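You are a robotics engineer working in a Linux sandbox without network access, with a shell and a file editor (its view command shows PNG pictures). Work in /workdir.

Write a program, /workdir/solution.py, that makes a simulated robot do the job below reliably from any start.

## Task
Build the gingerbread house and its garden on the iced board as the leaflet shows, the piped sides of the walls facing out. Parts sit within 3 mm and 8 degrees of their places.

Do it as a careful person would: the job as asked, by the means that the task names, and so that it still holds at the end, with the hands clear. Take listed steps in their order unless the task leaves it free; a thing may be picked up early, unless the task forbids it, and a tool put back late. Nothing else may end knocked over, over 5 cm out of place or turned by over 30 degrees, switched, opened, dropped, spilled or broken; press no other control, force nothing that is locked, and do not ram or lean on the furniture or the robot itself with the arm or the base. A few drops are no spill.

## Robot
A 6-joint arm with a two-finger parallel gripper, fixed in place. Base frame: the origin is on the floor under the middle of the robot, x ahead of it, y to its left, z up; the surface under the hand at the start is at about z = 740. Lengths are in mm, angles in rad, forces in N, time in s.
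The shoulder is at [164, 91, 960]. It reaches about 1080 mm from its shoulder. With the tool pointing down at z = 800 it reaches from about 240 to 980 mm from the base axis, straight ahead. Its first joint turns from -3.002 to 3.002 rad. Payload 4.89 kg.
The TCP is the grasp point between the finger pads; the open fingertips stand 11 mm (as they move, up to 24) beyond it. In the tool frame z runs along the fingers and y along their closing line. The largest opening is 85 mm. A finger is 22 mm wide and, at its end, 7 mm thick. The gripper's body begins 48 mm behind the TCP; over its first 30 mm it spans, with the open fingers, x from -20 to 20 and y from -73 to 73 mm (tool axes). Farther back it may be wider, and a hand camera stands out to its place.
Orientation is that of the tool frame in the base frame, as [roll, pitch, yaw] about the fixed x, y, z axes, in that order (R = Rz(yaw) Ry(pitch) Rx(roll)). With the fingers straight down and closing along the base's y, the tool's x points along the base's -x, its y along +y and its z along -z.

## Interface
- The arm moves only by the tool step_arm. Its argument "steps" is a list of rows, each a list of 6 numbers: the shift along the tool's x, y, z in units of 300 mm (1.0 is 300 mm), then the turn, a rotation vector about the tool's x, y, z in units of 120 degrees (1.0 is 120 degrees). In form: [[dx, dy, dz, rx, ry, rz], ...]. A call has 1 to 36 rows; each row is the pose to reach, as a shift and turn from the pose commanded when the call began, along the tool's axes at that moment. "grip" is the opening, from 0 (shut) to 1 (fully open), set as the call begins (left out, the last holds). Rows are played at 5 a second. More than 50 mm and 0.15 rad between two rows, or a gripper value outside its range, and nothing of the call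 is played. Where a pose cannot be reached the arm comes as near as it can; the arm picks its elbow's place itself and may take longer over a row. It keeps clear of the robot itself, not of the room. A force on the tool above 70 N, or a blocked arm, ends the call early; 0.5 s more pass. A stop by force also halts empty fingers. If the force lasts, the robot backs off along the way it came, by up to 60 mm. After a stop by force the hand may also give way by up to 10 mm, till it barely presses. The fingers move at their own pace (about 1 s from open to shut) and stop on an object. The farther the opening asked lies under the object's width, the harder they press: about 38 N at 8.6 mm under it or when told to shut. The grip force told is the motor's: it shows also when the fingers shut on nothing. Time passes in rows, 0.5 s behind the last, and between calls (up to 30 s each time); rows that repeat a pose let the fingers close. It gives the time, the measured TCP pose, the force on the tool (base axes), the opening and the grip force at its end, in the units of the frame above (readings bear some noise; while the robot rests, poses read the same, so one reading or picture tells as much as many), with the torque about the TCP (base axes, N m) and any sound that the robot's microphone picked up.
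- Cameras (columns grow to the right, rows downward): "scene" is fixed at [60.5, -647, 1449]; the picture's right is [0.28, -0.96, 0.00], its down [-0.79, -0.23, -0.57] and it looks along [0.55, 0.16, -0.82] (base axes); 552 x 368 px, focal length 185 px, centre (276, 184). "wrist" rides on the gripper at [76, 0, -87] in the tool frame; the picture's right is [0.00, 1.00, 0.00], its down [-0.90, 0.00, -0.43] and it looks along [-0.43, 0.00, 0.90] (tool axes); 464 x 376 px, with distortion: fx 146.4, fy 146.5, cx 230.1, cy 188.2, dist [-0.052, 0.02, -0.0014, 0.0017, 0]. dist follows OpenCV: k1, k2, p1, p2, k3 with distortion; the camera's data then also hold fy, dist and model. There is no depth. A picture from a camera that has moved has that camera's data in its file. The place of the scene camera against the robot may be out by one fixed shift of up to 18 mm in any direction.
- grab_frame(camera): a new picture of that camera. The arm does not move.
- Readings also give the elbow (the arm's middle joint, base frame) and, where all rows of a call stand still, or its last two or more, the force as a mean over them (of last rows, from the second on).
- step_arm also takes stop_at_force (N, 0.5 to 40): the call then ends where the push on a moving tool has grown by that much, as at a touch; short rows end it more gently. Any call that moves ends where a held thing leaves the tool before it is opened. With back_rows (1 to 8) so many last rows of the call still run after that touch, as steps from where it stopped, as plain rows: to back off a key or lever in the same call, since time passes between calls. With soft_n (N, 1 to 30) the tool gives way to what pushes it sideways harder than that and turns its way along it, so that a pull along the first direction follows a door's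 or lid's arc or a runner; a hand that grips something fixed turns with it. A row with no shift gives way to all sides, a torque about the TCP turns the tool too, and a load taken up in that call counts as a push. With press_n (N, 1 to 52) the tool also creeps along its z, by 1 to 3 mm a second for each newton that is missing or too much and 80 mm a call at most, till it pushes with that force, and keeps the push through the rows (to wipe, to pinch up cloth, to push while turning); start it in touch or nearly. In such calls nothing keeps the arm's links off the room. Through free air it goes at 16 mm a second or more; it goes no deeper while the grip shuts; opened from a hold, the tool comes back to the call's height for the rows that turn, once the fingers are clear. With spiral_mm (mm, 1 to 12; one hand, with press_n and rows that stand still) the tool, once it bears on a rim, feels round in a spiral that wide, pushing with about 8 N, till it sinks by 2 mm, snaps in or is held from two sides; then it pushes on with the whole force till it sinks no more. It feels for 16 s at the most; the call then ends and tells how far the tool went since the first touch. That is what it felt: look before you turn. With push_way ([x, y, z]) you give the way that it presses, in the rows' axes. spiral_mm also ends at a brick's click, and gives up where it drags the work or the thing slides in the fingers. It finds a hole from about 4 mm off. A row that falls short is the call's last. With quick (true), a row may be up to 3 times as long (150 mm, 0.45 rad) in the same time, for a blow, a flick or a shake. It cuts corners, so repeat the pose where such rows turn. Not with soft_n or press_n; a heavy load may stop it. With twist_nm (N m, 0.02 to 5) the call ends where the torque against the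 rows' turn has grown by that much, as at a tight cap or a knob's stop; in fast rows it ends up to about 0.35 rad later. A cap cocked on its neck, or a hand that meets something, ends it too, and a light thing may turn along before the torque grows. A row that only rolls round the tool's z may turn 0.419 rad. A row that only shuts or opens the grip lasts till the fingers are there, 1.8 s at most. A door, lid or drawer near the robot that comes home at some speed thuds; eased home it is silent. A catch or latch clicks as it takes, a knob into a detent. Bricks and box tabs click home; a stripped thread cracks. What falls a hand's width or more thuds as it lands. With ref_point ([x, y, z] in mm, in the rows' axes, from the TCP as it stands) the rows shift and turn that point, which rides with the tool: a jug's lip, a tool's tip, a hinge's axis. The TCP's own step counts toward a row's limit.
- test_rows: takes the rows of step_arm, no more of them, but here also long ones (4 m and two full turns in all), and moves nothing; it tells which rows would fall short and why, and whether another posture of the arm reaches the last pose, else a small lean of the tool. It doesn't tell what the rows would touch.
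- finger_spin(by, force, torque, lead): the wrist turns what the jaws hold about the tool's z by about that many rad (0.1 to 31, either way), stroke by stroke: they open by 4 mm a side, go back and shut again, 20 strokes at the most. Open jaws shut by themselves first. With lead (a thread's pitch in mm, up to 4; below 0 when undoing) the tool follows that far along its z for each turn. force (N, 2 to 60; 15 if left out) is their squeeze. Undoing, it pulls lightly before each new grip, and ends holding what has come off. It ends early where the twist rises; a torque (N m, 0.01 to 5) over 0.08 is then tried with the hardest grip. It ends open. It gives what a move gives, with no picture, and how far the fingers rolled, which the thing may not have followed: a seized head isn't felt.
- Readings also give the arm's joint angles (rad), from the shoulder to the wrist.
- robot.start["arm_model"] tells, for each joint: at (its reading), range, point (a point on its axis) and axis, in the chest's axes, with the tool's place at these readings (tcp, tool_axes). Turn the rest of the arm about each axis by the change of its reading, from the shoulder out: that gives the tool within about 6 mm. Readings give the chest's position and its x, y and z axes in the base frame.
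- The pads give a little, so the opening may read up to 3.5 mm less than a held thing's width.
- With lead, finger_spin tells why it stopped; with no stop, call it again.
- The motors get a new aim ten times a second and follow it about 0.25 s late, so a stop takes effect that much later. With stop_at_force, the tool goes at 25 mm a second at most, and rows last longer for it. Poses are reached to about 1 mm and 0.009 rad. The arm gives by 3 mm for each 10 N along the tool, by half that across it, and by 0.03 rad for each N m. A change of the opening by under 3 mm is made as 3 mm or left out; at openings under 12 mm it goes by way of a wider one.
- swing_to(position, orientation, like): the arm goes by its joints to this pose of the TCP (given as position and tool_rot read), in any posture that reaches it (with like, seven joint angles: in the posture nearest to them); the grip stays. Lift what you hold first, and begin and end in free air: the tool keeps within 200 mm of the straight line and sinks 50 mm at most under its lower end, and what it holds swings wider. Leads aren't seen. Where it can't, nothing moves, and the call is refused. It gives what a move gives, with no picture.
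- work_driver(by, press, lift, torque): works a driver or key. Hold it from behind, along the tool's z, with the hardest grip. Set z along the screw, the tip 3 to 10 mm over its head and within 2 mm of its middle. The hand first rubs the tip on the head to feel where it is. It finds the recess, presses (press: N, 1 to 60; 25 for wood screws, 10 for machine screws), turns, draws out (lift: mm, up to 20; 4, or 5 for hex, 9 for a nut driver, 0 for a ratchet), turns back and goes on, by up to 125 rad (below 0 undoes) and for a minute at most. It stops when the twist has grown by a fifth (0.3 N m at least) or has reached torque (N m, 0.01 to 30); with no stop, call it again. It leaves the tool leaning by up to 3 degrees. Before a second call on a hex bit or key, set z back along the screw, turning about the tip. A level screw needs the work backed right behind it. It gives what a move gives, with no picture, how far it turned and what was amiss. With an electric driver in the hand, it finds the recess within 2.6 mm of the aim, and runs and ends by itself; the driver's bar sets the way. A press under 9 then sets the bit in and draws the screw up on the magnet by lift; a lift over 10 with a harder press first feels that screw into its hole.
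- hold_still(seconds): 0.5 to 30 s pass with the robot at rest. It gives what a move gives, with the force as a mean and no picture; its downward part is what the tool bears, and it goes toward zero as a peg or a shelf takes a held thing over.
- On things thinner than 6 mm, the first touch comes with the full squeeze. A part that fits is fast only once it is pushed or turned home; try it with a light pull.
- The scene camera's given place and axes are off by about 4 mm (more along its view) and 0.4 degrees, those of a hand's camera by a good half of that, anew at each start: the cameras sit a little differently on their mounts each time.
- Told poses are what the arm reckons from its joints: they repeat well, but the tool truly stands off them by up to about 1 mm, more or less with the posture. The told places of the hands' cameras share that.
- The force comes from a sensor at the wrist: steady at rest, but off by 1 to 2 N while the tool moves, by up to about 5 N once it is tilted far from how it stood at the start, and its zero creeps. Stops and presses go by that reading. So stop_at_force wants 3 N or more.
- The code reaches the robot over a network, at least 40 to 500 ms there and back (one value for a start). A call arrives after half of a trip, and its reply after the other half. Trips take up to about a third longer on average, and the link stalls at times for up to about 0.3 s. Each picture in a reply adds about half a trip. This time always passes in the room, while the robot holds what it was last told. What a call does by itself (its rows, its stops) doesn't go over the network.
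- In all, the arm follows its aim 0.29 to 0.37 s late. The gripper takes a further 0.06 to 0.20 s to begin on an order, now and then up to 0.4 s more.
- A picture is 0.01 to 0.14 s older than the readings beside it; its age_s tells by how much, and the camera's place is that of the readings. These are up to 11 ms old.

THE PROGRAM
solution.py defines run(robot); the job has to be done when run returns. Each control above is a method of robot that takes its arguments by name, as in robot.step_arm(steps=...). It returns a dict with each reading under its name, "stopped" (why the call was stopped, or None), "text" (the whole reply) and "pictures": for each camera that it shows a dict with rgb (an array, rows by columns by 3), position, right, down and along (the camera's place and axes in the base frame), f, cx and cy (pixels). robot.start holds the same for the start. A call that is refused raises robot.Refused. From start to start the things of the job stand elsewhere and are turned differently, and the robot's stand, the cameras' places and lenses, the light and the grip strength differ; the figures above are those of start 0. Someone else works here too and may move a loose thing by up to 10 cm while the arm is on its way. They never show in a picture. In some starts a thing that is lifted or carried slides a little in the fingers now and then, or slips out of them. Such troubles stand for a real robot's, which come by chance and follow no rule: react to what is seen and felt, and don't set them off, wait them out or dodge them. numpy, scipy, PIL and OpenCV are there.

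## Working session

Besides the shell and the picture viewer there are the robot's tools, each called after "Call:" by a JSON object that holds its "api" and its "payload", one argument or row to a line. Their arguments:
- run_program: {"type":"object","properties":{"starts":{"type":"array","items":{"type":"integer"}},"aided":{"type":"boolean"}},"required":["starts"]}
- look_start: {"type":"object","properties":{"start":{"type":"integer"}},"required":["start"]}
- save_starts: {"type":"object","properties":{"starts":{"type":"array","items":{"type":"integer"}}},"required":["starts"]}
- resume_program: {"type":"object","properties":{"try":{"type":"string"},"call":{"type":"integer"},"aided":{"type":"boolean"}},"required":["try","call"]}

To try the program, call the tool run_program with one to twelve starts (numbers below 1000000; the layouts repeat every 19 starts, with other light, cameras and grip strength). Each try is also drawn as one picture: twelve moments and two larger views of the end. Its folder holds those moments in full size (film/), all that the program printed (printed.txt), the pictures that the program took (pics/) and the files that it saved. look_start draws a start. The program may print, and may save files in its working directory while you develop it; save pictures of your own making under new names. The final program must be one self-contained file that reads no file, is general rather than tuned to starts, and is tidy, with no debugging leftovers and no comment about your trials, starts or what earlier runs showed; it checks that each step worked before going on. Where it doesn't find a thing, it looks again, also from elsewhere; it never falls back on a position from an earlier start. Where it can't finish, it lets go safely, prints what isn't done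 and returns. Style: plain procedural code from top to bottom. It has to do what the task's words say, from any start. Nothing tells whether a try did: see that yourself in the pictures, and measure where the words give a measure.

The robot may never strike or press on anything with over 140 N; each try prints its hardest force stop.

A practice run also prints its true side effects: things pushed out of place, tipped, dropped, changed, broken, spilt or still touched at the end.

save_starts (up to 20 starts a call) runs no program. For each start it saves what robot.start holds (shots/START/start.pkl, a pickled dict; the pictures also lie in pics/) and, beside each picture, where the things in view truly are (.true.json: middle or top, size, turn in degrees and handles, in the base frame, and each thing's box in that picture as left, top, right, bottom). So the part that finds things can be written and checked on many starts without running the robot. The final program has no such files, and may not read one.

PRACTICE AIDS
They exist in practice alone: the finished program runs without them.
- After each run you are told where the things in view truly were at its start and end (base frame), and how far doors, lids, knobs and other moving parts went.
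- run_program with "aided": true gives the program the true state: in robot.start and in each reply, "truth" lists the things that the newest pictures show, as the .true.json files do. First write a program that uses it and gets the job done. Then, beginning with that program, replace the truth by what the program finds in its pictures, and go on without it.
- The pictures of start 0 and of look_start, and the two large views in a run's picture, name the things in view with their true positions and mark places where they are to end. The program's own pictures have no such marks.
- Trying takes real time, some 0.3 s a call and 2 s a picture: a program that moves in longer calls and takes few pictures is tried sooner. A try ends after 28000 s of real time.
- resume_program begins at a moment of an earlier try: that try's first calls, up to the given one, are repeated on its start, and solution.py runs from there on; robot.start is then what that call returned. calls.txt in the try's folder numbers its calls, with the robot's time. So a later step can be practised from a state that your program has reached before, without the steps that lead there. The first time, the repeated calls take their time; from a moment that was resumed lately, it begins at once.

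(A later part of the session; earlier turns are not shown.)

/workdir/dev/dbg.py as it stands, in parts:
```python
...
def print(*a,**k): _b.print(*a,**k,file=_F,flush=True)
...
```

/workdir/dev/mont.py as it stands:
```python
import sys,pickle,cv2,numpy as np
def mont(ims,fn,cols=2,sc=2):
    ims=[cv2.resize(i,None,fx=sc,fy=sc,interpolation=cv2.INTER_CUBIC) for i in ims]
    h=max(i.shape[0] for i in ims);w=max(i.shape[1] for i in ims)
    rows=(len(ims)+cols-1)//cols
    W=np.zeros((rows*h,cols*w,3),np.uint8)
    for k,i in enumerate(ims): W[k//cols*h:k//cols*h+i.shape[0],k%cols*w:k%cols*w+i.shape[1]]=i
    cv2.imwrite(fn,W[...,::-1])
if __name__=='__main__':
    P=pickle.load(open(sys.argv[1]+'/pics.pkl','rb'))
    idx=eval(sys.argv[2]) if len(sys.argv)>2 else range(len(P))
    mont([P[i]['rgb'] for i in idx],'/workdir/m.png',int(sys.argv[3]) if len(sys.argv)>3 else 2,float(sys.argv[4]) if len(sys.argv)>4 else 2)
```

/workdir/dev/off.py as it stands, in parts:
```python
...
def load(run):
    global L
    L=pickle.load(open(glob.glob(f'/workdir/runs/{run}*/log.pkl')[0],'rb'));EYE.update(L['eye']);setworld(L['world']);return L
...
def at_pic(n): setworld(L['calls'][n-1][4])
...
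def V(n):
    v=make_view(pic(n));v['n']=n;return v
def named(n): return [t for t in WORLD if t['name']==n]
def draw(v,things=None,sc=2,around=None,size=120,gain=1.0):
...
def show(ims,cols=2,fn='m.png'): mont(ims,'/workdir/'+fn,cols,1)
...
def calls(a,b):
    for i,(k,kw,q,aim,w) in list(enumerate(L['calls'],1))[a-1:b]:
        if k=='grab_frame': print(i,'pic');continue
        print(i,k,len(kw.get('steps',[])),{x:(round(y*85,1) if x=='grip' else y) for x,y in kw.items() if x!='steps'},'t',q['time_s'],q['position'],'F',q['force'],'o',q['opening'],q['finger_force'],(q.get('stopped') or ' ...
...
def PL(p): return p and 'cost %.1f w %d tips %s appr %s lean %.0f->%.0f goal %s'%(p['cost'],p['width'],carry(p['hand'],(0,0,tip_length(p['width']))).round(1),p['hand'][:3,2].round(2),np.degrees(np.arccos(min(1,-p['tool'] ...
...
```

```bash
cd /workdir && cat dev/src/e_plan.py
```

```text
# ---------------------------------------------------------------- the ways to hold a part

# Opposite points (x, z, x, z) on a plate's edge by which it can be taken when it lies flat.
EDGE_PAIRS = {
    'wall': [(x, 0, x, 66) for x in (0, 14, -14, 28, -28)],
    'window gable': [(52, 0, 59.5, 53), (-52, 0, -59.5, 53)],
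    'doorway gable': [(52, 0, 59.5, 53), (-52, 0, -59.5, 53)],
    'door': [(-12, 24, 12, 24), (-12, 33, 12, 33), (0, 0, 0, 49.7)],
    'ridge': [(x, 0, x, 37) for x in (18, -18, 28, -28)],
    'forked tree': [(-23.5, 32, 23.5, 32), (-30, 10, 30, 10), (6, 0, 6, 70), (-6, 0, -6, 70)],
    'pointed tree': [(-23.5, 22, 23.5, 22), (-17.5, 42, 17.5, 42), (-30, 0, 30, 0)],
    'man': [(-21, 44.5, 21, 44.5), (0, 0, 0, 67.3)],
    'snowman': [(-14.3, 28, 14.3, 28), (0, 0, 0, 63)],
    'fence': [(-40, 16, 40, 16), (-40, 28, 40, 28)] + [(x, 0, x, 38) for x in (0, 17, -17)],
}


def hold(cost, point, closing, approach, width, depth=0.0, aside=0.0, firm=False, rough=False):
    """A hold with fingers that close along one direction and point along another, given in the part's frame.

    The point lies between the pads, depth behind the fingertips and aside of their middle.
    A firm hold bears the full squeeze. A rough one is good only for setting the part down for a better one.
    """
    pinch = frame(point, np.column_stack([np.cross(closing, approach), closing, approach]))
    return {'cost': cost, 'pinch': pinch, 'hand': pinch @ at(-aside, 0, depth - tip_length(width)),
            'width': width, 'firm': firm, 'rough': rough}


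def spun(vector, axis, degrees):
    return turned(axis, degrees * DEG)[:3, :3] @ vector


def face_holds(name):
    """Holds on a plate's faces, from all round it; the more of it between the pads, the better."""
    middle, body = centroid(name), SHAPES[name][0]
    pad = np.array([(x, back) for x in np.linspace(-10, 10, 11) for back in range(1, 36, 2)])
    found = []
    for angle in range(0, 360, 15):
        approach = spun(-Z, Y, angle)
        across = np.cross(Y, approach)
        for offset in range(-48, 49, 6):
            strip = SKINS[name][abs((SKINS[name] - middle) @ across - offset) < 20] - middle
            for depth in (13.5, 17.5, 23, 29, 35) if len(strip) else ():
                tips = middle + offset * across + ((strip @ approach).min() + depth) * approach
                area = 4 * (body['distance'](tips + pad @ [across, -approach]) < 0).sum()
                if area > 110:
                    found.append(hold(500 / area + abs(offset) / 8, tips, Y, approach, 6, firm=True))
    return found


def edge_holds(name, pairs, normal):
    """Holds on opposite edges, with the fingers square to the face, leaning over it or along it."""
    leans = [(0, 0), (0, 7), (0, -7)] + [(side * lean, aside) for side in (1, -1)
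                                         for lean, aside in ((20, 11), (35, 11), (45, 11), (52, 11), (80, 3))]
    found = []
    for a, b in np.array(pairs, float):
        closing, width, point = unit(b - a), np.linalg.norm(b - a), (a + b) / 2
        lever = np.linalg.norm(np.cross(centroid(name) - point, closing))
        for inward in (normal, -normal):
            for lean, aside in leans:
                approach = spun(inward, closing, lean)
                aside *= np.sign(np.cross(closing, approach) @ inward) if lean else 1
                found += [hold(2 + lever / 15 + cost + abs(aside) / 10, point + beyond * inward, closing, approach, width,
                               aside=aside, rough=name != 'roof' or lean != 0) for beyond, cost in ((1.8, 0), (0.4, 4))]
    return found


def lollipop_holds(pose):
    """Holds on the ball, and from the ball to the stick's end, with the fingers closing level."""
    down = -pose[2, :3]
    level = X if down[2] > -0.95 else unit(np.cross(down, Y))
    found = []
    for turn in range(0, 180, 15):
        closing = spun(level, down, turn)
        found += [hold(5 * abs(closing[2]) + 25 / depth + abs(aside) / 6, 0 * Z, closing, spun(down, closing, lean), 18, depth, aside, firm=True)
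                  for lean in (0, 15, -15, 30, -30, 40, -40, 50, -50)
                  for depth, aside in ((12, 0), (7, 0), (5, 5.5), (5, -5.5), (4, 7), (4, -7), (2.5, 0))]
    if abs(down[2]) < 0.25:
        along = np.cross(down, X) * np.sign(np.cross(down, X)[2])
        for turn in range(-15, 16, 3):
            closing = spun(along, down, turn)
            found += [hold(9 + (abs(aside) + abs(turn) / 3) ** 2 / 20, 4.5 * closing - 20.2 * along, closing, down, 50, 7.7, aside, rough=True)
                      for aside in np.linspace(-1, 1, 9) * (10.3 - abs(turn) / 3)]
    return found


def gumdrop_holds():
    """Holds on a roof's gumdrop, which let the tool lean against the roof's slope."""
    found = []
    for turn in range(0, 180, 15):
        closing = heading(turn * DEG)
        found += [hold(9 + abs(lean) / 10, (7.5 + 5 * np.sin(abs(lean) * DEG)) * Z, closing, spun(-Z, closing, lean), 18,
                       aside=-6 * np.sign(lean)) for lean in range(-35, 36, 5)]
    return found


@lru_cache(maxsize=None)
def fixed_holds(name):
    if name == 'roof':
        return edge_holds(name, [((x, -33, 3), (x, 33, 3)) for x in range(-48, 49, 12)], Z) + gumdrop_holds()
    if name == 'chimney':
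        return [hold(cost + extra, 4 * Z, closing, spun(-Z, closing, lean), width, depth)
                for cost, closing, width in ((0, X, 22), (1, Y, 20)) for lean in range(-180, 180, 5)
                for extra, depth in ((0, 4), (0.5, 1.5), (1, -0.5))]
    return face_holds(name) + edge_holds(name, [((a, 0, b), (c, 0, d)) for a, b, c, d in EDGE_PAIRS[name]], Y)


def holds(name, pose):
    """All holds on a part at a pose, each with the hand either way round."""
    found = lollipop_holds(pose) if name == 'lollipop' else fixed_holds(name)
    return found + [{**one, 'hand': one['hand'] * (-1, -1, 1, 1)} for one in found]


# ---------------------------------------------------------------- choosing a hold and a place

def opening_for(width):
    return min(width + 9, 85)


@lru_cache(maxsize=None)
def swept_hand(width):
    """Points of the open hand on its way in."""
    return np.vstack([hand_points(opening_for(width)) - Z * back for back in (0, 12, 28)])


def fits_hand(name, option):
    """Tells whether the hand gets round the part itself."""
    return (distance_from(SHAPES[name], carry(option['hand'], swept_hand(option['width']))) > 1
            and distance_from(SHAPES[name], carry(option['hand'], hand_points(option['width']))) > -0.7)


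def strain(tool, width, thing, heights):
    """A cost for the little room that the hand has at a pose; infinite if it cannot get there."""
    if not all(reachable(pose) for pose in (tool, raised(tool, 25), tool @ at(z=-40))) or height_over(heights, wrist_points(tool)) < 8:
        return np.inf
    room = clearance(carry(tool, np.vstack([swept_hand(width), hand_points(width)])), thing)
    return np.inf if room < 0.8 else 4 / min(room, 8) + 3 * (abs(roll_of(tool) - np.pi) > 150 * DEG)


def lean_cost(upright):
    """A cost for leaning the tool, given the cosine of its lean."""
    lean = np.arccos(np.clip(upright, -1, 1)) / DEG
    return np.where(lean < 58, (lean / 30) ** 2, np.inf)


def choose_hold(thing, pose, places, rough, shuffle=0.0):
    """The best plan to take a part from a pose and set it down at one of the places (cost, pose), or None."""
    options = [option for option in holds(thing['name'], pose) if rough or not option['rough']]
    hands, goals = np.array([option['hand'] for option in options]), np.array([goal for _, goal in places])
    bounds = (np.array([option['cost'] for option in options]) + RANDOM.uniform(0, shuffle, len(options))
              + lean_cost(-hands[:, :3, 2] @ pose[2, :3]) + lean_cost(-goals[:, 2, :3] @ hands[:, :3, 2].T)
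              + np.array([[cost] for cost, _ in places])).T
    heights, best, least = skyline(thing), None, np.inf
    for k in np.argsort(bounds.min(1)):
        if bounds[k].min() + 1 >= least:
            break
        option, tool = options[k], pose @ hands[k]
        taking = strain(tool, option['width'], thing, heights)
        if taking == np.inf or not fits_hand(thing['name'], option):
            continue
        for g in np.argsort(bounds[k])[:40]:
            if bounds[k, g] + taking + 0.5 >= least:
                break
            there = goals[g] @ hands[k]
            cost = bounds[k, g] + taking + strain(there, option['width'], thing, heights) + abs(roll_of(tool) - roll_of(there)) / 10
            if cost < least:
                best, least = {**option, 'cost': cost, 'tool': tool, 'goal': goals[g]}, cost
    return best


def stood(name, attitude):
    """The attitude moved to stand on the origin, and the length along x of what would be inside a slot."""
    skin = carry(attitude, SKINS[name])
    foot = skin[skin[:, 2] < skin[:, 2].min() + SLOT_DEPTH - 0.5]
    return at(*-(foot.min(0) + foot.max(0))[:2] / 2, -foot[:, 2].min()) @ attitude, np.ptp(foot[:, 0])


def side_stances(name):
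    """The attitudes, other than on its foot, in which a flat part can stand in a slot along x."""
    if name == 'roof':
        return [pointing((0, 0, 0), Y, Z), pointing((0, 0, 0), Y, -Z)]
    hull = cv2.convexHull(SHAPES[name][0]['outline'])[:, 0] - centroid(name)[::2]
    sides = [(a, unit(b - a), np.linalg.norm(b - a)) for a, b in zip(hull, np.roll(hull, -1, 0))]
    return [turned(Y, np.arctan2(way[1], way[0])) for a, way, length in sides if 4 < -a @ way < length - 4 and way[0] < 0.99]


def if_free(thing, base, cost, pose):
    """A list with the place (cost, pose) on a rack or the board, or an empty one if other things are in the way."""
    skin = carry(pose, SKINS[thing['name']])
    room = min(distance_from(SHAPES[other['name']], carry(inv(other['pose']), skin))
               for other in WORLD if other is not thing and other is not base)
    return [(cost + 15 / room + np.linalg.norm(pose[:3, 3] - thing['pose'][:3, 3]) / 300, pose)] if room > 5 else []


def slot_places(thing, attitudes):
    """The free slots of the racks in which a part can stand in one of the attitudes."""
    return [place for stance, foot in (stood(thing['name'], attitude) for attitude in attitudes)
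            for rack in racks() for x, y, length, _ in SLOTS[rack['name']] if length > foot + 0.9 for yaw in (0, np.pi)
            for place in if_free(thing, rack, 3 * (length < foot + 8), rack['pose'] @ at(x, y, RACK_TOP - SLOT_DEPTH, yaw) @ stance)]


def flat_places(thing, attitudes):
    """The free places on the front of the racks and the board at which a part can lie in one of the attitudes."""
    spots = [(rack, x, -95) for rack in racks() for x in (-45, 0, 45)] + [(base, -5, -62) for base in bases() if base['name'] == 'board']
    return [place for stance, _ in (stood(thing['name'], attitude) for attitude in attitudes)
            for base, x, y in spots for yaw in range(0, 360, 30)
            for place in if_free(thing, base, 2 * (base['name'] == 'board'), base['pose'] @ at(x, y, TOPS[base['name']], yaw * DEG) @ stance)]


def parking_stages(thing):
    """Places at which a part can be set down for a new hold, in groups from the most useful one on."""
    name, resting = thing['name'], resting_attitudes(thing['name'])
    if name in PLATES:
        stages = [slot_places(thing, [at()]), slot_places(thing, side_stances(name)), flat_places(thing, resting)]
    elif name == 'roof':
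        stages = [flat_places(thing, resting), slot_places(thing, side_stances(name))]
    elif name == 'chimney':
        stages = [flat_places(thing, resting[:1]), flat_places(thing, resting[1:])]
    else:
        places = [(cost, pose @ turn) for cost, pose in flat_places(thing, resting) for turn in symmetries(name)[::2]]
        stages = [places, [(cost, raised(pose, 5)) for cost, pose in places]]
    return [places for places in stages if places]


def symmetries(name):
    """The turns about its own z that leave a part as it is."""
    count = 1 if name in PIPED else 24 if name == 'lollipop' else 2
    return [at(yaw=2 * np.pi * k / count) for k in range(count)]


def pose_gap(name, first, second):
    """How far apart two poses of a part are: at its middle, and in angle."""
    middle = (CORNERS[name].min(0) + CORNERS[name].max(0)) / 2
    angle = min(np.linalg.norm(difference(first, second @ turn)[3:]) for turn in symmetries(name))
    if name == 'lollipop':
        angle = np.arccos(min(1, first[:3, 2] @ second[:3, 2]))
    return np.linalg.norm(carry(first, middle) - carry(second, middle)), angle


def own_frame(name, pose):
    """A part's pose as it would be found: a lollipop's x lies level."""
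    return pointing(pose[:3, 3], pose[:3, 2], np.cross(Z, pose[:3, 2])) if name == 'lollipop' else pose


def choose_detour(thing, pose, goals, stages, shuffle, depth):
    """A plan that sets a part down where it can be taken on toward its goal, by up to depth more detours, or None."""
    name = thing['name']
    axes = slice(2, 3) if name == 'lollipop' else slice(0, 3)
    for rank, places in enumerate(stages):
        plans = []
        for _ in range(12):
            plan = len(plans) < 3 - 2 * depth and places and choose_hold(thing, pose, places, True, shuffle)
            if not plan:
                break
            parked = own_frame(name, plan['goal'])
            ahead = [(goals, False)] * (name not in PLATES or rank == 0) + [(better, True) for better in stages[:rank]]
            onward = next(filter(None, (choose_hold(thing, parked, *target) for target in ahead)), None)
            onward = onward or depth and choose_detour(thing, parked, goals, stages, 0, depth - 1)
            if onward:
                plans.append((plan['cost'] + onward['cost'], plan))
            places = [(cost, other) for cost, other in places
                      if np.linalg.norm(other[:3, 3] - parked[:3, 3]) > 100 or not np.allclose(other[:3, axes], parked[:3, axes], atol=0.1)]
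        if plans:
            return min(plans, key=lambda pair: pair[0])[1]
    return None


def choose_plan(thing, goal, shuffle):
    """A plan for the next move that brings a part toward its goal, or None; and whether that move ends at the goal.

    A plate goes to its goal only from a slot of a rack, where its piped side can be seen.
    """
    goals = [(0, goal @ turn) for turn in symmetries(thing['name'])]
    if thing['name'] not in PLATES or in_rack(thing):
        plan = choose_hold(thing, thing['pose'], goals, False, shuffle)
        if plan:
            return plan, True
    if not choose_hold(thing, goal, goals, False):
        return None, False
    stages = parking_stages(thing)
    return next(filter(None, (choose_detour(thing, thing['pose'], goals, stages, shuffle, depth) for depth in (0, 1))), None), False
```

```bash
cd /workdir && cat dev/src/f_do.py dev/src/g_run.py; cat dev/dbg.py dev/lg.sh mk.sh
```

```text
# ---------------------------------------------------------------- taking and setting down

def squeeze(robot, plan):
    """Closes the fingers, only lightly unless the hold is firm. Tells whether they have the part."""
    width = plan['width']
    if plan['firm']:
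        set_fingers(robot, 0)
        return width - 4 < ARM['opening'] < width + 1.5
    for under in (2, 3, 4, 5):
        set_fingers(robot, width - under)
        if ARM['squeeze'] > 3:
            return ARM['opening'] < width + 3
        set_fingers(robot, width + 3)
    return False


def let_go(robot, width):
    ARM['held'] = None
    set_fingers(robot, opening_for(width))
    move(robot, ARM['aim'] @ at(z=-40), step=15, rest=0)


def take(robot, thing, plan):
    """Grips a part. Tells whether that worked."""
    tool = plan['tool']
    travel(robot, tool @ at(z=-40), opening_for(plan['width']))
    if coverage(thing, [snap(robot)]) < 0.35:
        return False
    move(robot, tool, step=5, rest=2, free=True, stop_at_force=5)
    if np.linalg.norm(difference(tool, ARM['pose'])[:3]) > 2 or not squeeze(robot, plan):
        let_go(robot, plan['width'])
        return False
    ARM['grip'] = inv(tool @ nudges(difference(tool, ARM['pose']) * (1, 0, 1, 0, 1, 0))[0]) @ thing['pose']
    ARM['held'] = thing
    return True


def correct_grip(plan, view):
    """Measures in a picture how far a part that is held by its edges has swung between the fingers."""
    thing, pinch = ARM['held'], plan['pinch']
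    swings = np.array([thing['pose'] @ pinch @ turned(Y, angle * DEG) @ inv(pinch) for angle in range(-70, 71, 2)])
    scores = likeness(EDGES[thing['name']], [view], swings, 3) - abs(np.arange(-70, 71, 2)) / 700
    thing['pose'] = swings[scores.argmax()]
    if refine(thing, [view], np.array([1, 0.3, 1, 0.02, 0.06, 0.02]), pivot=pinch) > 0.3:
        ARM['grip'] = inv(ARM['pose']) @ thing['pose']


def bear_down(robot, tool, height, plan):
    """Lowers the held part toward a height over its goal until it bears on something. Gives the height reached."""
    move(robot, raised(tool, height), step=3 if plan['firm'] else 1.5, rest=2, stop_at_force=4)
    return ARM['pose'][2, 3] - tool[2, 3]


def sink(robot, tool, plan):
    """Lowers the held part toward its goal for as long as it yields. Gives the height over the goal."""
    height, before = bear_down(robot, tool, -1, plan), np.inf
    while 1.5 < height < before - 1:
        height, before = bear_down(robot, tool, -1, plan), height
    return height


def slide_in_fingers(robot, tool, height, plan):
    """How far the held part has slid down, felt by touching the top beside its slot. Ends over the slot."""
    beside = at(*nearest_base(tool[:3, 3])['pose'][:3, :3] @ (3.5, 3.5, 0)) @ tool
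    move(robot, raised(tool, height + 13), raised(beside, height + 13), step=8)
    rim = bear_down(robot, beside, height - 3, plan)
    move(robot, raised(beside, rim + 8), raised(tool, rim + 8), rest=2, free=True)
    return rim - SLOT_DEPTH


def spiral(robot, tool, height):
    """Feels round under a light push for the slot. Gives the tool's goal, moved to where the slot was found, or None."""
    down = ARM['aim'][:3, :3].T @ -Z
    take_reading(robot.step_arm(steps=[[0] * 6] * 5, press_n=6, spiral_mm=4, push_way=down.tolist()))
    reset_aim()
    check_hold()
    if ARM['pose'][2, 3] - tool[2, 3] > height - 2:
        return None
    corners = carry(ARM['grip'], CORNERS[ARM['held']['name']])
    foot = corners[corners @ down > (corners @ down).max() - 3].mean(0)
    return at(*(carry(ARM['pose'], foot) - carry(tool, foot))[:2]) @ tool


def peck(robot, tool, height, plan, count):
    """Tries spots ever farther round for the slot. Gives the tool's goal, moved to where the slot was found, or None."""
    for k in range(1, count + 1):
        tried = at(*(0.3 + 0.55 * np.sqrt(k)) * heading(2.4 * k)) @ tool
        move(robot, raised(ARM['aim'], 3), raised(tried, height + 3), rest=0)
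        if bear_down(robot, tried, height - 3.5, plan) < height - 2.2:
            return tried
    return None


def seat(robot, tool, gates, plan):
    """Lowers the held part to its goal. Tells whether it got in far enough to be let go.

    Gates are the heights over the goal at which the part has to find into a slot.
    """
    height = sink(robot, tool, plan)
    if gates == [SLOT_DEPTH] and SLOT_DEPTH - 1.5 < height < SLOT_DEPTH + 4:
        tool = raised(tool, slide_in_fingers(robot, tool, height, plan))
        height = sink(robot, tool, plan)
    for _ in gates:
        if height < gates[-1] - 1.5:
            break
        engaged = height < gates[0] - 1.5
        if plan['width'] == 6:
            tool = spiral(robot, tool, height)
        else:
            tool = peck(robot, tool, height, plan, 8 if engaged else 26)
        if tool is None:
            return engaged
        height = sink(robot, tool, plan)
    return True


def gates_at(name, pose):
    """The gates of a place that is at most in a slot of a rack or the board."""
    corners = carry(pose, CORNERS[name])
    return [SLOT_DEPTH] if (corners[:, 2] - support_heights(corners)).min() < -6 else []


def set_down(robot, goal, gates, plan):
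    """Carries the held part to a pose and lowers it there. Tells whether it may be let go."""
    thing, base = ARM['held'], nearest_base(goal[:3, 3])
    place, hover = inv(base['pose']) @ goal, max(gates, default=8) + 14
    tool = goal @ inv(ARM['grip'])
    for _ in range(3):
        travel(robot, raised(tool, hover))
        view, thing['pose'], before = snap(robot), ARM['pose'] @ ARM['grip'], tool
        if plan['rough'] and thing['name'] != 'lollipop':
            correct_grip(plan, view)
        if not fit_base(base, [view], 0.5):
            search_base(base, [view], base['pose'][:3, 3], 140)
        tool = base['pose'] @ place @ inv(ARM['grip'])
        if separation(before, tool) < 2.5:
            break
        if strain(tool, plan['width'], thing, skyline(thing)) == np.inf:
            return False
    move(robot, raised(tool, hover - 2), free=True)
    seated = seat(robot, tool, gates, plan)
    thing['pose'] = base['pose'] @ place
    if not seated:
        move(robot, raised(tool, hover), step=8)
    return seated


def transfer(robot, thing, plan, gates):
    """Takes a part and sets it down as planned, or else puts it back. Tells whether it is at the plan's goal."""
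    origin = thing['pose']
    if not take(robot, thing, plan):
        return False
    thing['base'] = None
    move(robot, raised(plan['tool'], 16), step=8, rest=0)
    arrived = set_down(robot, plan['goal'], gates, plan)
    if not arrived and not set_down(robot, origin, gates_at(thing['name'], origin), plan):
        put_down_here(robot)
    let_go(robot, plan['width'])
    return arrived


def straighten(robot, lollipop, goal):
    """Sets a lollipop that leans in its hole upright."""
    upright = at(*(goal - lollipop['pose'])[:2, 3] / 8) @ goal
    plan = choose_hold(lollipop, lollipop['pose'], [(0, pointing(upright[:3, 3], Z, lollipop['pose'][:3, 0]))], False)
    if plan and take(robot, lollipop, plan):
        move(robot, plan['goal'] @ inv(ARM['grip']), step=1.5, rest=3, stop_at_force=5)
        lollipop['pose'] = plan['goal']
        let_go(robot, plan['width'])


def put_down_here(robot):
    """Lowers the held part until it bears on whatever is under it."""
    lowest = carry(ARM['pose'] @ ARM['grip'], CORNERS[ARM['held']['name']])[:, 2].min()
    move(robot, raised(ARM['aim'], TABLE - lowest), step=3, stop_at_force=4)
    ARM['held']['pose'] = ARM['pose'] @ ARM['grip']


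def seek_dropped(robot):
    """Looks for the part that has just left the fingers. Gives it, or None."""
    thing, ARM['held'] = ARM['held'], None
    spot = carry(ARM['pose'] @ ARM['grip'], centroid(thing['name']))
    forget(thing)
    move(robot, overhead(ARM['aim'], ARM['aim'][2, 3] + 40), step=20, grip=opening_for(max(ARM['opening'], 33)) / 85)
    return seek(robot, thing['name'], spot)


# ---------------------------------------------------------------- the job

def roof_place(side):
    return at(29.9 * side, 50, 88.4) @ turned(Y, 40 * DEG * side) @ at(yaw=np.pi / 2)


# The leaflet's steps: the part, its place on the board, and the heights over that place at which
# it has to find into a slot.
LEAFLET = [
    ('wall', at(38, 50, 10, 90 * DEG), [10]),
    ('wall', at(-38, 50, 10, -90 * DEG), [10]),
    ('window gable', at(0, 90, 20, 180 * DEG), [56, 28]),
    ('doorway gable', at(0, 10, 20), [56, 28]),
    ('door', at(19, -14, 10, 90 * DEG), [10]),
    ('roof', roof_place(1), []),
    ('roof', roof_place(-1), []),
    ('ridge', at(0, 50, 92.5, 90 * DEG), [17.5, 7]),
    ('chimney', at(0, 50, 132), [15, 10, 5]),
    ('forked tree', at(110, 60, 10), [10]),
    ('forked tree', at(-110, 60, 10), [10]),
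    ('pointed tree', at(110, 60, 20, 90 * DEG), [60, 30]),
    ('pointed tree', at(-110, 60, 20, 90 * DEG), [60, 30]),
    ('snowman', at(112, -30, 10), [10]),
    ('man', at(62, -45, 10), [10]),
    ('man', at(-75, -45, 10), [10]),
    ('lollipop', at(26, -100, 51), [10]),
    ('lollipop', at(-26, -100, 51), [10]),
    ('fence', at(95, -100, 10), [10]),
    ('fence', at(-95, -100, 10), [10]),
]
# For the steps that build on others: those others.
RESTS_ON = {2: (0, 1), 3: (0, 1), 5: (2, 3), 6: (2, 3), 7: (5, 6), 8: (7,), 11: (9,), 12: (10,)}


def survey(robot):
    """Finds the board, the racks and the loose parts. Gives the board."""
    board, views = find_board(robot)
    for name in RACK_SLOTS:
        find_rack(robot, name, board, views)
    fence_off_leaflet()
    for name, count in (('roof', 2), ('lollipop', 2), ('chimney', 1)):
        find_loose(robot, name, count, views)
    return board


def is_at(thing, goal):
    distance, angle = pose_gap(thing['name'], thing['pose'], goal)
    return distance < 3 and angle < 8 * DEG


def build(robot, board, name, place, gates, spares):
    """Does one step of the leaflet with one of the spare parts. Gives that part once it is seen in its place, else None."""
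    spot = carry(board['pose'], place[:3, 3])
    if spares:
        thing = locate(robot, min(spares, key=lambda spare: np.linalg.norm(spare['pose'][:3, 3] - spot)))
    else:
        thing = seek(robot, name, spot)
    misses = straightened = 0
    for _ in range(16):
        if thing is None or misses > 4:
            break
        goal = board['pose'] @ place
        fence_off_leaflet()
        try:
            if is_at(thing, goal):
                thing['base'] = board
                if name != 'lollipop' or straightened == 2 or pose_gap(name, thing['pose'], goal)[1] < 2.5 * DEG:
                    return thing
                straighten(robot, thing, goal)
                straightened += 1
            else:
                plan, last = choose_plan(thing, goal, misses)
                if plan and transfer(robot, thing, plan, gates if last else gates_at(name, plan['goal'])):
                    thing['base'] = board if last else None
                else:
                    misses += 1 if plan else 3
            thing = locate(robot, thing)
        except Dropped:
            thing = seek_dropped(robot)
    return None


def disturbed(robot, board, done):
    """Looks over the board. Gives the steps whose parts do not seem to be in their places, and bear none that are."""
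    views = [view for y in (-70, 50)
             for view in look_twice(robot, carry(board['pose'], (0, y, 0)), TABLE + 290, yaw_of(board['pose']) + np.pi / 2)]
    fit_base(board, views, 2)
    amiss = []
    for step in sorted(done, reverse=True):
        thing = done[step]
        if all(other in amiss for other in done if step in RESTS_ON.get(other, ())):
            refine(thing, views, FREE * (1, 1, 1, 0.3, 0.3, 0.3))
            if coverage(thing, views) < 0.35 or not is_at(thing, board['pose'] @ LEAFLET[step][1]):
                amiss.append(step)
    return amiss


def build_all(robot, done):
    """Follows the leaflet, and goes through it again for what could not be done or has been disturbed."""
    board = survey(robot)
    for _ in range(3):
        for step, (name, place, gates) in enumerate(LEAFLET):
            if step not in done and all(other in done for other in RESTS_ON.get(step, ())):
                spares = [thing for thing in WORLD if thing['name'] == name and all(thing is not used for used in done.values())]
                thing = build(robot, board, name, place, gates, spares)
                if thing:
                    done[step] = thing
        for step in disturbed(robot, board, done):
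            del done[step]
        if len(done) == len(LEAFLET):
            return


def stop_safely(robot):
    """Sets down what is held, and lifts the hand clear."""
    try:
        if ARM['held']:
            put_down_here(robot)
    except Dropped:
        pass
    if ARM['held']:
        let_go(robot, ARM['opening'])
    move(robot, overhead(ARM['aim'], TABLE + 250))


def run(robot):
    WORLD.clear()
    take_reading(robot.start)
    reset_aim()
    done = {}
    try:
        build_all(robot, done)
    except (Failed, robot.Refused) as trouble:
        print('Stopped:', trouble)
    stop_safely(robot)
    left = [name for step, (name, _, _) in enumerate(LEAFLET) if step not in done]
    print('Not in place: ' + ', '.join(left) if left else 'The house and its garden are built.')


# ======== development wrapper
import pickle as _pk, time as _tm, traceback as _tb, builtins as _b
_LOG={'calls':[],'fits':[],'plans':[],'marks':[]}
_EV=[]
np.set_printoptions(precision=2,suppress=True,linewidth=170)
_F=open('log.txt','w')
def print(*a,**k): _b.print(*a,**k,file=_F,flush=True)
def _p(T):
    z=T[:3,2];return '(%.1f,%.1f,%.1f yaw %.1f tilt %.1f)'%(*T[:3,3],np.degrees(yaw_of(T)),np.degrees(np.arccos(np.clip(z[2],-1,1))))
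def _w(): return [(t['name'],t['pose'],t['base'] and t['base']['name']) for t in WORLD]
def _n(): return _LOG.get('n',0)
class _Rec:
    def __init__(s,r): s.r=r;s.start=r.start;s.Refused=r.Refused;s.n=0
    def __getattr__(s,k):
        def f(**kw):
            r=getattr(s.r,k)(**kw);s.n+=1
            q={a:b for a,b in r.items() if a!='pictures'}
            if r.get('pictures'):
                q['pictures']={c:{**p,'rgb':cv2.imencode('.png',p['rgb'])[1]} for c,p in r['pictures'].items()}
                for p in r['pictures'].values(): p['n']=s.n
            _LOG['calls'].append((k,kw,q,ARM.get('aim'),_w() if r.get('pictures') else None));_LOG['n']=s.n
            h=[l for l in r['text'].split('\n') if 'heard' in l]
            if h or (r.get('stopped') and 'changed by as much' not in r['stopped']): print('  !',s.n,(r['stopped'] or '')[:70],h)
            return r
        return f
_mv=make_view
def make_view(p):
    v=_mv(p);v['n']=p.get('n',0);return v
_rf=refine
def refine(thing,views,sigma,edges=None,*a,**k):
    p0=thing['pose'];r=_rf(thing,views,sigma,edges,*a,**k);d=difference(p0,thing['pose'])
    print('     fit',thing['name'],[v['n'] for v in views],'share %.2f'%r,'d',np.r_[d[:3],np.degrees(d[3:])].round(1),_p(thing['pose']))
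    _LOG['fits'].append(dict(name=thing['name'],views=[v['n'] for v in views],before=p0,pose=thing['pose'],share=r,eye=dict(EYE),world=_w()))
    return r
def _wrap(name,after,before=None):
    f=globals()[name]
    def g(*a,**k):
        if before: before(*a)
        t=_tm.process_time();r=f(*a,**k);s=after(r,*a)
        if s: print('  %s@%d:'%(name,_n()),s,'cpu %.0f'%(_tm.process_time()-t) if _tm.process_time()-t>4 else '')
        return r
    globals()[name]=g
def _ev(s): _EV.append(s);return s
def _pl(r,thing): 
    _LOG['plans'].append(dict(name=thing['name'],pose=thing['pose'],plan=r,world=_w(),n=_n()))
    return 'cost %.1f w %.0f tool %s -> %s goal %s'%(r['cost'],r['width'],_p(r['tool']),_p(r['goal']@r['hand']),_p(r['goal']))
_wrap('coverage',lambda r,t,v:'%s %.2f'%(t['name'],r))
_wrap('piping',lambda r,t,v,s:'%d %.3f'%(s,r))
_wrap('sightings',lambda r,n,v,*a:'%s %s'%(n,[_p(p) for p in r[:4]]))
_wrap('examine',lambda r,ro,n,g:'%s %s %s'%(n,r and _p(r['pose']),r and r['base'] and r['base']['name']))
_wrap('seek',lambda r,ro,n,s:_ev('seek-'+n[:4]+('' if r else '-NONE')))
_wrap('confirm',lambda r,ro,t:None if r else _ev('unconf-'+t['name'][:4]))
_wrap('choose_plan',lambda r,t,*a:None if r[1] else _ev('det-'+t['name'][:4]) if r[0] else (_LOG['plans'].append(dict(name=t['name'],pose=t['pose'],plan=None,world=_w(),n=_n())),_ev('NOPLAN-'+t['name'][:4]))[1])
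_wrap('straighten',lambda r,*a:_ev('str'))
_wrap('transfer',lambda r,*a:None,lambda ro,t,p,g:print('  plan@%d'%_n(),_pl(p,t),g))
_wrap('take',lambda r,ro,t,p:'opening %.1f force %.1f'%(ARM['opening'],ARM['squeeze']) if r else _ev('miss-'+t['name'][:4]))
_wrap('sink',lambda r,ro,t,p:'%.1f xy %s'%(r,(ARM['pose'][:2,3]-t[:2,3]).round(1)))
_wrap('slide_in_fingers',lambda r,*a:'%.1f'%r)
_wrap('spiral',lambda r,*a:'ok' if r is not None else _ev('nospiral-'+ARM['held']['name'][:4]))
_wrap('peck',lambda r,ro,t,*a:'ok %s'%(r[:2,3]-t[:2,3]) if r is not None else _ev('nopeck-'+ARM['held']['name'][:4]))
_wrap('seek_dropped',lambda r,*a:None,lambda ro:print('  ',_ev('DROP-'+ARM['held']['name'][:4]),_p(ARM['pose'])))
_wrap('search_base',lambda r,b,*a:(_ev('rebase') if len(WORLD)>21 else '')+' %s %s'%(b['name'],r))
_wrap('disturbed',lambda r,*a:_ev('amiss%s'%r) if r else 'none')
_wrap('build',lambda r,ro,b,n,p,*a:'done %s'%np.round(np.array(pose_gap(n,r['pose'],b['pose']@p))*(1,57.3),1) if r else _ev('FAIL-'+n[:4]),lambda ro,b,n,*a:print('=====',n,_n()))
_run=run
def run(robot):
    t0=_tm.time();rec=_Rec(robot)
    _LOG['start']=robot.start
    try: _run(rec)
    except Exception: print(_tb.format_exc());_ev('EXCEPTION')
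    _LOG['world']=_w();_LOG['eye']=EYE
    _pk.dump(_LOG,open('log.pkl','wb'))
    print('EVENTS',' '.join(_EV))
    _b.print(' '.join(_EV)[-300:],'|',open('log.txt').read().split('\n')[-3][:100])
    _b.print('calls',rec.n,'real %.0f'%(_tm.time()-t0),'cpu %.0f'%_tm.process_time())
#!/bin/bash
# usage: lg.sh run [pattern]: condensed log
grep -v "     fit" /workdir/runs/$1*/log.txt | grep -v -E "piping|sightings" | cut -c1-200 | awk '/=====/{printf "\n"} {printf "%s |",$0}' | sed 's/  */ /g; s/coverage@[0-9]*: [a-z ]*/c/g; s/ | c0/ 0/g;s/opening //g;s/ yaw / /g;s/ tilt /\//g' | if [ -n "$2" ]; then grep -E "$2"; else sed 's/plan@[0-9]* cost \([0-9.]*\) w \([0-9]*\)[^|]*|/plan \1 w\2|/g'; fi | cut -c1-${3:-900}
#!/bin/bash
# usage: mk.sh [extra.py]  -> development build of solution.py
cd /workdir; cat dev/src/[a-z]_*.py $1 dev/dbg.py > solution.py; python -c "import ast;ast.parse(open('solution.py').read())"
```

```bash
cd /workdir && ./mk.sh && cat dev/off.py && dev/lg.sh 022_start238 "" 2500 | head -12
```

```text
import glob,pickle,sys,os,json,time
sys.path.insert(0,'/workdir/dev')
from mont import mont
exec(''.join(open(f).read() for f in sorted(glob.glob('/workdir/dev/src/[a-z]_*.py'))))
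np.set_printoptions(precision=2,suppress=True,linewidth=170)
def P(T):
    z=T[:3,2];return '(%.1f,%.1f,%.1f yaw %.1f tilt %.1f)'%(*T[:3,3],np.degrees(yaw_of(T)),np.degrees(np.arccos(np.clip(z[2],-1,1))))
def load(run):
    global L
    L=pickle.load(open(glob.glob(f'/workdir/runs/{run}*/log.pkl')[0],'rb'));EYE.update(L['eye']);setworld(L['world']);return L
def setworld(w):
    WORLD[:]=[]
    for e in w: new_thing(e[0],e[1])
    for t,e in zip(WORLD,w):
        if len(e)>2: t['base']=e[2] and named(e[2])[0]; continue
        for b in bases():
            q=carry(inv(b['pose']),t['pose'][:3,3])
            if t['name'] in PLATES and abs(q[0])<150 and abs(q[1])<140 and q[2]<25: t['base']=b
    if len(racks())==2: fence_off_leaflet()
def at_pic(n): setworld(L['calls'][n-1][4])
def pics(): return [i+1 for i,c in enumerate(L['calls']) if c[2].get('pictures')]
def pic(n):
    p=dict(list(L['calls'][n-1][2]['pictures'].values())[0]);p['rgb']=cv2.imdecode(p['rgb'],1);return p
def V(n):
    v=make_view(pic(n));v['n']=n;return v
def named(n): return [t for t in WORLD if t['name']==n]
def draw(v,things=None,sc=2,around=None,size=120,gain=1.0):
    im=cv2.resize(np.clip(v['rgb']*gain,0,255).astype(np.uint8),None,fx=sc,fy=sc,interpolation=cv2.INTER_CUBIC)
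    D=render(v,WORLD)[0]
    for t in (WORLD if things is None else things):
        e=np.vstack([EDGES[t['name']],SLOT_EDGES[t['name']]]) if t['name'] in SLOTS else EDGES[t['name']]
        u,n,l,d=(a[0] for a in outline(e,v,t['pose'][None]))
        k=(l>0)&(D[index(v,u+2*n)]>d-6)
        for q in (u[k]+.5)*sc-.5:
            if abs(q).max()<1e4: cv2.circle(im,tuple(np.round(q*16).astype(int)),8 if sc<4 else 14,(0,255,255),-1,cv2.LINE_AA,4)
    if around is not None:
        c=(project(v,np.array(around,float))+.5)*sc;im=cv2.getRectSubPix(im,(int(size*sc),int(size*sc)),tuple(map(float,np.round(c)+.5)))
    cv2.putText(im,str(v.get('n','')),(3,14),0,.5,(255,255,0),1)
    return im
def show(ims,cols=2,fn='m.png'): mont(ims,'/workdir/'+fn,cols,1)
def classes(v):
    col=np.array([[140,70,20],[255,0,0],[255,100,200],[0,200,0],[0,100,255],[150,150,150]])
    return np.clip(np.einsum('khw,kc->hwc',v['maps'][:6],col),0,255).astype(np.uint8)
def orth(v,T,z,w,h,res=.5,grid=10):
    x,y=np.meshgrid(np.arange(-w/2,w/2,res)+res/2,np.arange(h/2,-h/2,-res)-res/2)
    m=project(v,carry(T,np.stack([x,y,x*0+z],-1))).astype(np.float32)
    im=np.clip(cv2.remap(v['rgb'],m,None,cv2.INTER_CUBIC),0,255).astype(np.uint8)
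    if grid:
        for gx in np.arange(-w/2,w/2,grid):
            for gy in np.arange(-h/2,h/2,grid):
                i,j=int(round((h/2-gy)/res)),int(round((gx+w/2)/res));im[i-1:i+1,j-1:j+1]=(255,255,0) if gx%50==0 or gy%50==0 else (0,255,255)
    return im
def why(tool,width,thing):
    h=skyline(thing); pts=carry(tool,np.vstack([swept_hand(width),hand_points(width)]))
    near=sorted((round(distance_from(SHAPES[o['name']],carry(inv(o['pose']),pts)),1),o['name']) for o in WORLD if o is not thing)[:2]
    return dict(reach=[reachable(p) for p in (tool,raised(tool,25),tool@at(z=-40))],stretch=np.round(wrist(tool[:3,3],tool[:3,2])[2:]),roll=round(roll_of(tool)/DEG),wrist=round(height_over(h,wrist_points(tool))),ground=round((pts[:,2]-ground(pts)).min(),1),near=near)
def start_world(r):
    load(r); f=[f for f in L['fits'] if f['name']=='wall'][0]; setworld(f['world'])
    for t in named('lollipop'):
        c,a=t['pose'][:3,3],t['pose'][:3,2]
        if a[2]<.95:
            t['pose']=pointing(c,a,np.cross(Z,a)); l=levelled(t)
            if l is not None: t['pose']=l
    return named('board')[0]
def calls(a,b):
    for i,(k,kw,q,aim,w) in list(enumerate(L['calls'],1))[a-1:b]:
        if k=='grab_frame': print(i,'pic');continue
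        print(i,k,len(kw.get('steps',[])),{x:(round(y*85,1) if x=='grip' else y) for x,y in kw.items() if x!='steps'},'t',q['time_s'],q['position'],'F',q['force'],'o',q['opening'],q['finger_force'],(q.get('stopped') or '')[:50])
def plan_world(k):
    p=[p for p in L['plans'] if p['n']==k][0]; setworld(p['world'])
    return [t for t in named(p['name']) if np.allclose(t['pose'],p['pose'])][0]
def PL(p): return p and 'cost %.1f w %d tips %s appr %s lean %.0f->%.0f goal %s'%(p['cost'],p['width'],carry(p['hand'],(0,0,tip_length(p['width']))).round(1),p['hand'][:3,2].round(2),np.degrees(np.arccos(min(1,-p['tool'][2,2]))),np.degrees(np.arccos(min(1,-(p['goal']@p['hand'])[2,2]))),P(p['goal']))
def chain(t,goal,n=5,quiet=False):
    out=[]
    for k in range(n):
        t0=time.time(); fence_off_leaflet(); p,d=choose_plan(t,goal,0); out.append(p)
        if not quiet: print('  %.0fs'%(time.time()-t0),d,PL(p))
        if d or not p: return d,out
        t['pose']=own_frame(t['name'],p['goal']); t['base']=None
        if t['name'] in PLATES and t['pose'][2,2]>.99: t['base']=nearest_base(t['pose'][:3,3])
    return False,out
 search_base@2: board True | search_base@15: grey rack True cpu 6 | search_base@19: blue rack True cpu 5 0.72 0.72 | examine@27: roof (144.6,-575.2,754.0 62.5/0.0) None 0.69 0.69 | examine@31: roof (644.5,-48.9,754.0 65.0/0.0) None 0.80 0.80 | examine@35: lollipop (533.9,-146.5,751.8 155.7/82.5) None 0.72 0.73 | examine@39: lollipop (428.2,-360.6,750.7 -80.8/82.6) None 0.55 0.47 0.69 0.68 0.67 0.70 0.66 0.67 | examine@47: chimney None None cpu 9 0.65 0.57 0.65 0.54 | examine@52: chimney (749.4,-57.5,771.5 58.5/0.0) None |
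===== wall 52 0.85 | plan 1.7 w6| take@60: 4.5 force 40.1 | sink@65: 0.2 xy [ 0.1 -0.1] 0.76 | build@71: done [0.5 0.5] |
===== wall 71 0.80 | plan 1.9 w6| take@79: 4.8 force 40.5 | sink@84: 0.2 xy [ 0.3 -0.4] 0.79 | build@90: done [0.9 0.6] |
===== window gable 90 0.80 | plan 1.9 w6| take@98: 3.5 force 40.2 | sink@103: -0.1 xy [ 0.5 -0. ] 0.78 | build@109: done [0.6 0.5] |
===== doorway gable 109 0.78 | plan 1.9 w6| take@117: 4.5 force 41.9 | sink@122: -0.0 xy [-0.1 0.2] 0.77 | build@128: done [1.3 0.3] |
===== door 128 0.62 | plan 3.9 w6| take@136: 4.5 force 40.4 | sink@141: -0.1 xy [-0.4 0.2] 0.70 | build@147: done [1.3 0.4] |
===== roof 147 0.72 0.72 | examine@151: roof (144.7,-575.4,754.0 62.5/0.0) None | plan 7.6 w66| ! 155 stopped in row 3: the held thing left the tool; the commanded pose is [] | ! 162 stopped in row 3: the held thing left the tool; the commanded pose is [] | take@166: miss-roof 0.63 0.65 0.65 0.65 | examine@174: roof (147.1,-576.6,754.0 62.5/0.0) None cpu 7 | plan 8.2 w66| take@187: miss-roof 0.65 0.65 0.65 0.65 | examine@195: roof (148.9,-577.9,754.0 -117.2/0.0) None cpu 8 | plan 7.7 w66| take@208: miss-roof 0.65 0.65 0.65 0.65 | examine@216: roof (150.8,-578.7,754.0 62.4/0.0) None cpu 5 | plan 8.6 w66| take@229: miss-roof 0.65 0.65 0.65 0.65 | examine@237: roof (153.0,-579.7,754.0 62.6/0.0) None cpu 8 | plan 8.2 w66| take@250: miss-roof 0.65 0.65 0.65 0.65 | examine@258: roof (154.8,-580.6,754.0 62.5/0.0) None cpu 5 | build@258: FAIL-roof cpu 37 |
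===== roof 258 0.66 0.66 0.65 0.65 | examine@266: roof (154.8,-580.5,754.0 62.7/0.0) None cpu 8 | plan 13.6 w18| take@272: 16.8 force 5.7 | sink@277: -0.1 xy [-0.4 -0.7] 0.67 | build@283: done [3. 2.7] cpu 9 |
===== forked tree 283 0.90 | plan 1.9 w6| take@291: 4.0 force 40.1 | sink@296: 0.1 xy [0.3 0.5] 0.79 | build@302: done [0.2 0.5] |
===== forked tree 302 0.84 | plan 2.0 w6| take@310: 3.5 force 39.8 | sink@315: -0.1 xy [-0.3 0.1] 0.80 | build@321: done [1.3 1. ] |
===== pointed tree 321 0.96 | plan 5.5 w6| take@329: 4.5 force 40.9 | sink@334: -0.2 xy [-0.2 -0.2] 0.77 | build@340: done [0.4 0.6] |
===== pointed tree 340 0.88 | plan 5.0 w6| take@348: 4.5 force 40.5 | sink@353: -0.4 xy [-0.1 0.2] 0.80 | build@359: done [1. 0.6] |
```

```bash
cd /workdir && python -c "
exec(open('dev/off.py').read()); load('022_start238'); calls(151,190); print(L['calls'][154][2]['text'])
for p in L['plans']:
    if p['name']=='roof': print(p['n'],PL(p['plan']))
"
```

```text
151 pic
152 step_arm 12 {'grip': np.float64(75.0)} t 344.9 [144.7, -575.7, 812.9] F [0.4, 0.3, 0.9] o 75.5 0.0 
153 pic
154 step_arm 11 {'stop_at_force': 5} t 348.1 [144.7, -575.6, 772.9] F [0.3, 0.4, 1.2] o 75.5 0.1 
155 step_arm 3 {'grip': np.float64(64.0)} t 350.1 [144.7, -575.6, 772.6] F [0.2, 0.7, 0.8] o 70.8 1.3 stopped in row 3: the held thing left the tool; th
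156 step_arm 3 {'grip': np.float64(64.0)} t 351.5 [144.7, -575.5, 772.5] F [0.2, 0.6, 0.7] o 64.8 0.1 
157 step_arm 3 {'grip': np.float64(69.0)} t 353.1 [144.7, -575.5, 772.5] F [0.2, 0.5, 0.9] o 69.5 0.1 
158 step_arm 3 {'grip': np.float64(63.0)} t 354.8 [144.7, -575.5, 772.5] F [0.2, 0.9, 0.8] o 63.5 0.1 
159 step_arm 3 {'grip': np.float64(69.0)} t 356.4 [144.7, -575.5, 772.5] F [0.3, 0.6, 1.0] o 69.5 0.1 
160 step_arm 3 {'grip': np.float64(62.0)} t 358.0 [144.7, -575.5, 772.5] F [0.2, 0.7, 1.0] o 62.8 0.1 
161 step_arm 3 {'grip': np.float64(69.0)} t 359.8 [144.7, -575.5, 772.5] F [0.3, 0.6, 0.8] o 69.5 0.0 
162 step_arm 3 {'grip': np.float64(61.0)} t 361.7 [144.7, -575.6, 772.7] F [0.3, 0.6, 0.8] o 64.0 1.2 stopped in row 3: the held thing left the tool; th
163 step_arm 3 {'grip': np.float64(61.0)} t 363.1 [144.7, -575.5, 772.7] F [0.3, 0.9, 1.0] o 61.5 0.0 
164 step_arm 3 {'grip': np.float64(69.0)} t 364.9 [144.7, -575.5, 772.7] F [0.5, 0.7, 1.0] o 69.5 0.0 
165 step_arm 3 {'grip': np.float64(75.0)} t 366.5 [144.7, -575.5, 772.7] F [0.4, 0.6, 0.9] o 75.5 0.2 
166 step_arm 3 {} t 367.9 [144.8, -575.2, 813.0] F [0.8, 0.7, 0.3] o 75.5 0.0 
167 step_arm 12 {} t 371.2 [169.3, -666.0, 828.1] F [0.0, 0.7, 0.3] o 75.5 0.1 
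168 pic
169 step_arm 5 {} t 373.2 [238.2, -580.8, 828.5] F [0.1, 0.4, 0.6] o 75.5 0.1 
170 pic
171 step_arm 14 {} t 378.8 [237.8, -552.0, 828.2] F [0.7, 0.2, 0.2] o 75.5 0.0 
172 pic
173 step_arm 5 {} t 380.9 [152.7, -482.9, 828.4] F [0.7, 0.4, 0.3] o 75.5 0.1 
174 pic
175 step_arm 24 {'grip': np.float64(75.0)} t 392.2 [146.8, -576.8, 813.1] F [0.2, 1.2, 0.7] o 75.5 0.0 
176 pic
177 step_arm 11 {'stop_at_force': 5} t 395.6 [147.0, -576.6, 772.6] F [0.7, 0.6, 0.9] o 75.2 0.0 
178 step_arm 3 {'grip': np.float64(64.0)} t 397.2 [147.0, -576.6, 772.6] F [0.5, 0.4, 0.9] o 64.5 0.0 
179 step_arm 3 {'grip': np.float64(69.0)} t 398.8 [147.0, -576.6, 772.6] F [0.5, 0.4, 0.7] o 69.5 0.0 
180 step_arm 3 {'grip': np.float64(63.0)} t 400.4 [147.0, -576.6, 772.6] F [0.3, 0.5, 0.9] o 63.2 0.0 
181 step_arm 3 {'grip': np.float64(69.0)} t 402.0 [147.0, -576.6, 772.6] F [0.3, 0.7, 1.1] o 69.5 0.0 
182 step_arm 3 {'grip': np.float64(62.0)} t 403.6 [147.0, -576.6, 772.6] F [0.4, 0.4, 0.9] o 62.5 0.0 
183 step_arm 3 {'grip': np.float64(69.0)} t 405.2 [147.0, -576.6, 772.6] F [0.4, 0.8, 1.1] o 69.2 0.1 
184 step_arm 3 {'grip': np.float64(61.0)} t 407.0 [147.0, -576.6, 772.6] F [0.4, 0.5, 0.8] o 61.2 0.1 
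185 step_arm 3 {'grip': np.float64(69.0)} t 408.6 [147.0, -576.6, 772.6] F [0.3, 0.5, 0.9] o 69.2 0.0 
186 step_arm 3 {'grip': np.float64(75.0)} t 410.2 [147.0, -576.6, 772.6] F [0.4, 0.4, 0.9] o 75.5 0.1 
187 step_arm 3 {} t 411.6 [146.8, -576.3, 812.5] F [0.5, 0.6, 0.1] o 75.5 0.0 
188 step_arm 12 {} t 414.9 [171.5, -667.6, 827.6] F [0.0, 1.0, 0.5] o 75.2 0.1 
189 pic
190 step_arm 5 {} t 416.9 [240.4, -581.5, 828.3] F [0.1, 0.4, 0.9] o 75.2 0.1 
time_s: 350.1
position: [144.7, -575.6, 772.6]
tool_rot: [3.142, 0.004, 1.093]
force: [0.2, 0.7, 0.8]
mean force: [0.24, 0.51, 1.36]
torque: [-0.11, 0.03, 0.0]
opening: 70.8
finger_force: 1.3
joint angles: [-1.656, 0.552, 0.0, 1.922, 2.477, 1.573, 0.393]
elbow: [48.0, -222.0, 1321.8]
joints allow a turn about the tool's z of: [2.618, -3.316]
chest position: [-0.0, 0.0, 960.0]
chest axes: [[1.0, 0.0, 0.0], [0.0, 1.0, 0.0], [0.0, 0.0, 1.0]]
stopped in row 3: the held thing left the tool; the commanded pose is now the measured one
151 cost 7.6 w 66 tips [0.  0.  1.2] appr [ 0.  0. -1.] lean 0->40 goal (558.9,-507.7,828.4 yaw 38.5 tilt 40.0)
174 cost 8.2 w 66 tips [0.  0.  1.2] appr [ 0.  0. -1.] lean 0->40 goal (558.9,-507.7,828.4 yaw 38.5 tilt 40.0)
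195 cost 7.7 w 66 tips [0.  0.  1.2] appr [ 0.  0. -1.] lean 0->40 goal (558.9,-507.7,828.4 yaw -141.5 tilt 40.0)
216 cost 8.6 w 66 tips [-7.   0.   1.2] appr [ 0.  0. -1.] lean 0->40 goal (558.9,-507.7,828.4 yaw 38.5 tilt 40.0)
237 cost 8.2 w 66 tips [0.  0.  1.2] appr [ 0.  0. -1.] lean 0->40 goal (558.9,-507.7,828.4 yaw 38.5 tilt 40.0)
266 cost 13.6 w 18 tips [ 0.  -5.4 12.1] appr [ 0.   -0.42 -0.91] lean 25->15 goal (596.2,-554.5,828.4 yaw 38.5 tilt 40.0)
605 cost 14.2 w 18 tips [ 2.6 -4.5 13. ] appr [ 0.25 -0.43 -0.87] lean 20->20 goal (559.7,-508.2,828.4 yaw -141.5 tilt 40.0)
622 cost 12.9 w 18 tips [ 0.  -5.6 11.3] appr [ 0.   -0.34 -0.94] lean 20->20 goal (559.2,-508.0,828.4 yaw -141.5 tilt 40.0)
639 cost 12.9 w 18 tips [ 0.  -5.8 10.3] appr [ 0.   -0.26 -0.97] lean 25->25 goal (558.8,-508.5,828.4 yaw -141.5 tilt 40.0)
656 cost 12.9 w 18 tips [ 0.  -5.6 11.3] appr [ 0.   -0.34 -0.94] lean 20->20 goal (558.9,-508.3,828.4 yaw -141.6 tilt 40.0)
676 cost 13.2 w 18 tips [ 0.  -5.6 11.3] appr [ 0.   -0.34 -0.94] lean 25->20 goal (559.3,-508.3,828.4 yaw -141.4 tilt 40.0)
792 cost 13.5 w 18 tips [ 0.   5.4 12.1] appr [ 0.    0.42 -0.91] lean 25->15 goal (596.2,-554.7,828.4 yaw -141.6 tilt 40.0)
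```

```bash
cd /workdir && python -c "
exec(open('dev/off.py').read()); load('022_start238')
ims=[]
for n in (149,151,153,168,170,176,252,254):
    at_pic(n); r=min(named('roof'),key=lambda t:t['pose'][0,3]); ims.append(draw(V(n),[r],3,r['pose'][:3,3],150))
show(ims,4)
"; cat runs/022_start238/printed.txt | tail -20; ls runs/022_start238 runs/022_start238/film
```

```text
miss-roof miss-roof miss-roof miss-roof miss-roof FAIL-roof det-snow det-loll miss-loll det-loll amiss[6] unconf-roof seek-roof-NONE FAIL-roof seek-roof-NONE FAIL-roof | Not in place: roof, ridge, chimney
calls 929 real 2644 cpu 350
runs/022_start238:
calls.txt
film
film.png
log.pkl
log.txt
pics
printed.txt
solution.py

runs/022_start238/film:
00_0s.png
01_51s.png
02_126s.png
03_226s.png
04_329s.png
05_466s.png
06_643s.png
07_882s.png
08_1152s.png
09_1424s.png
10_1685s.png
11_1942s.png
```

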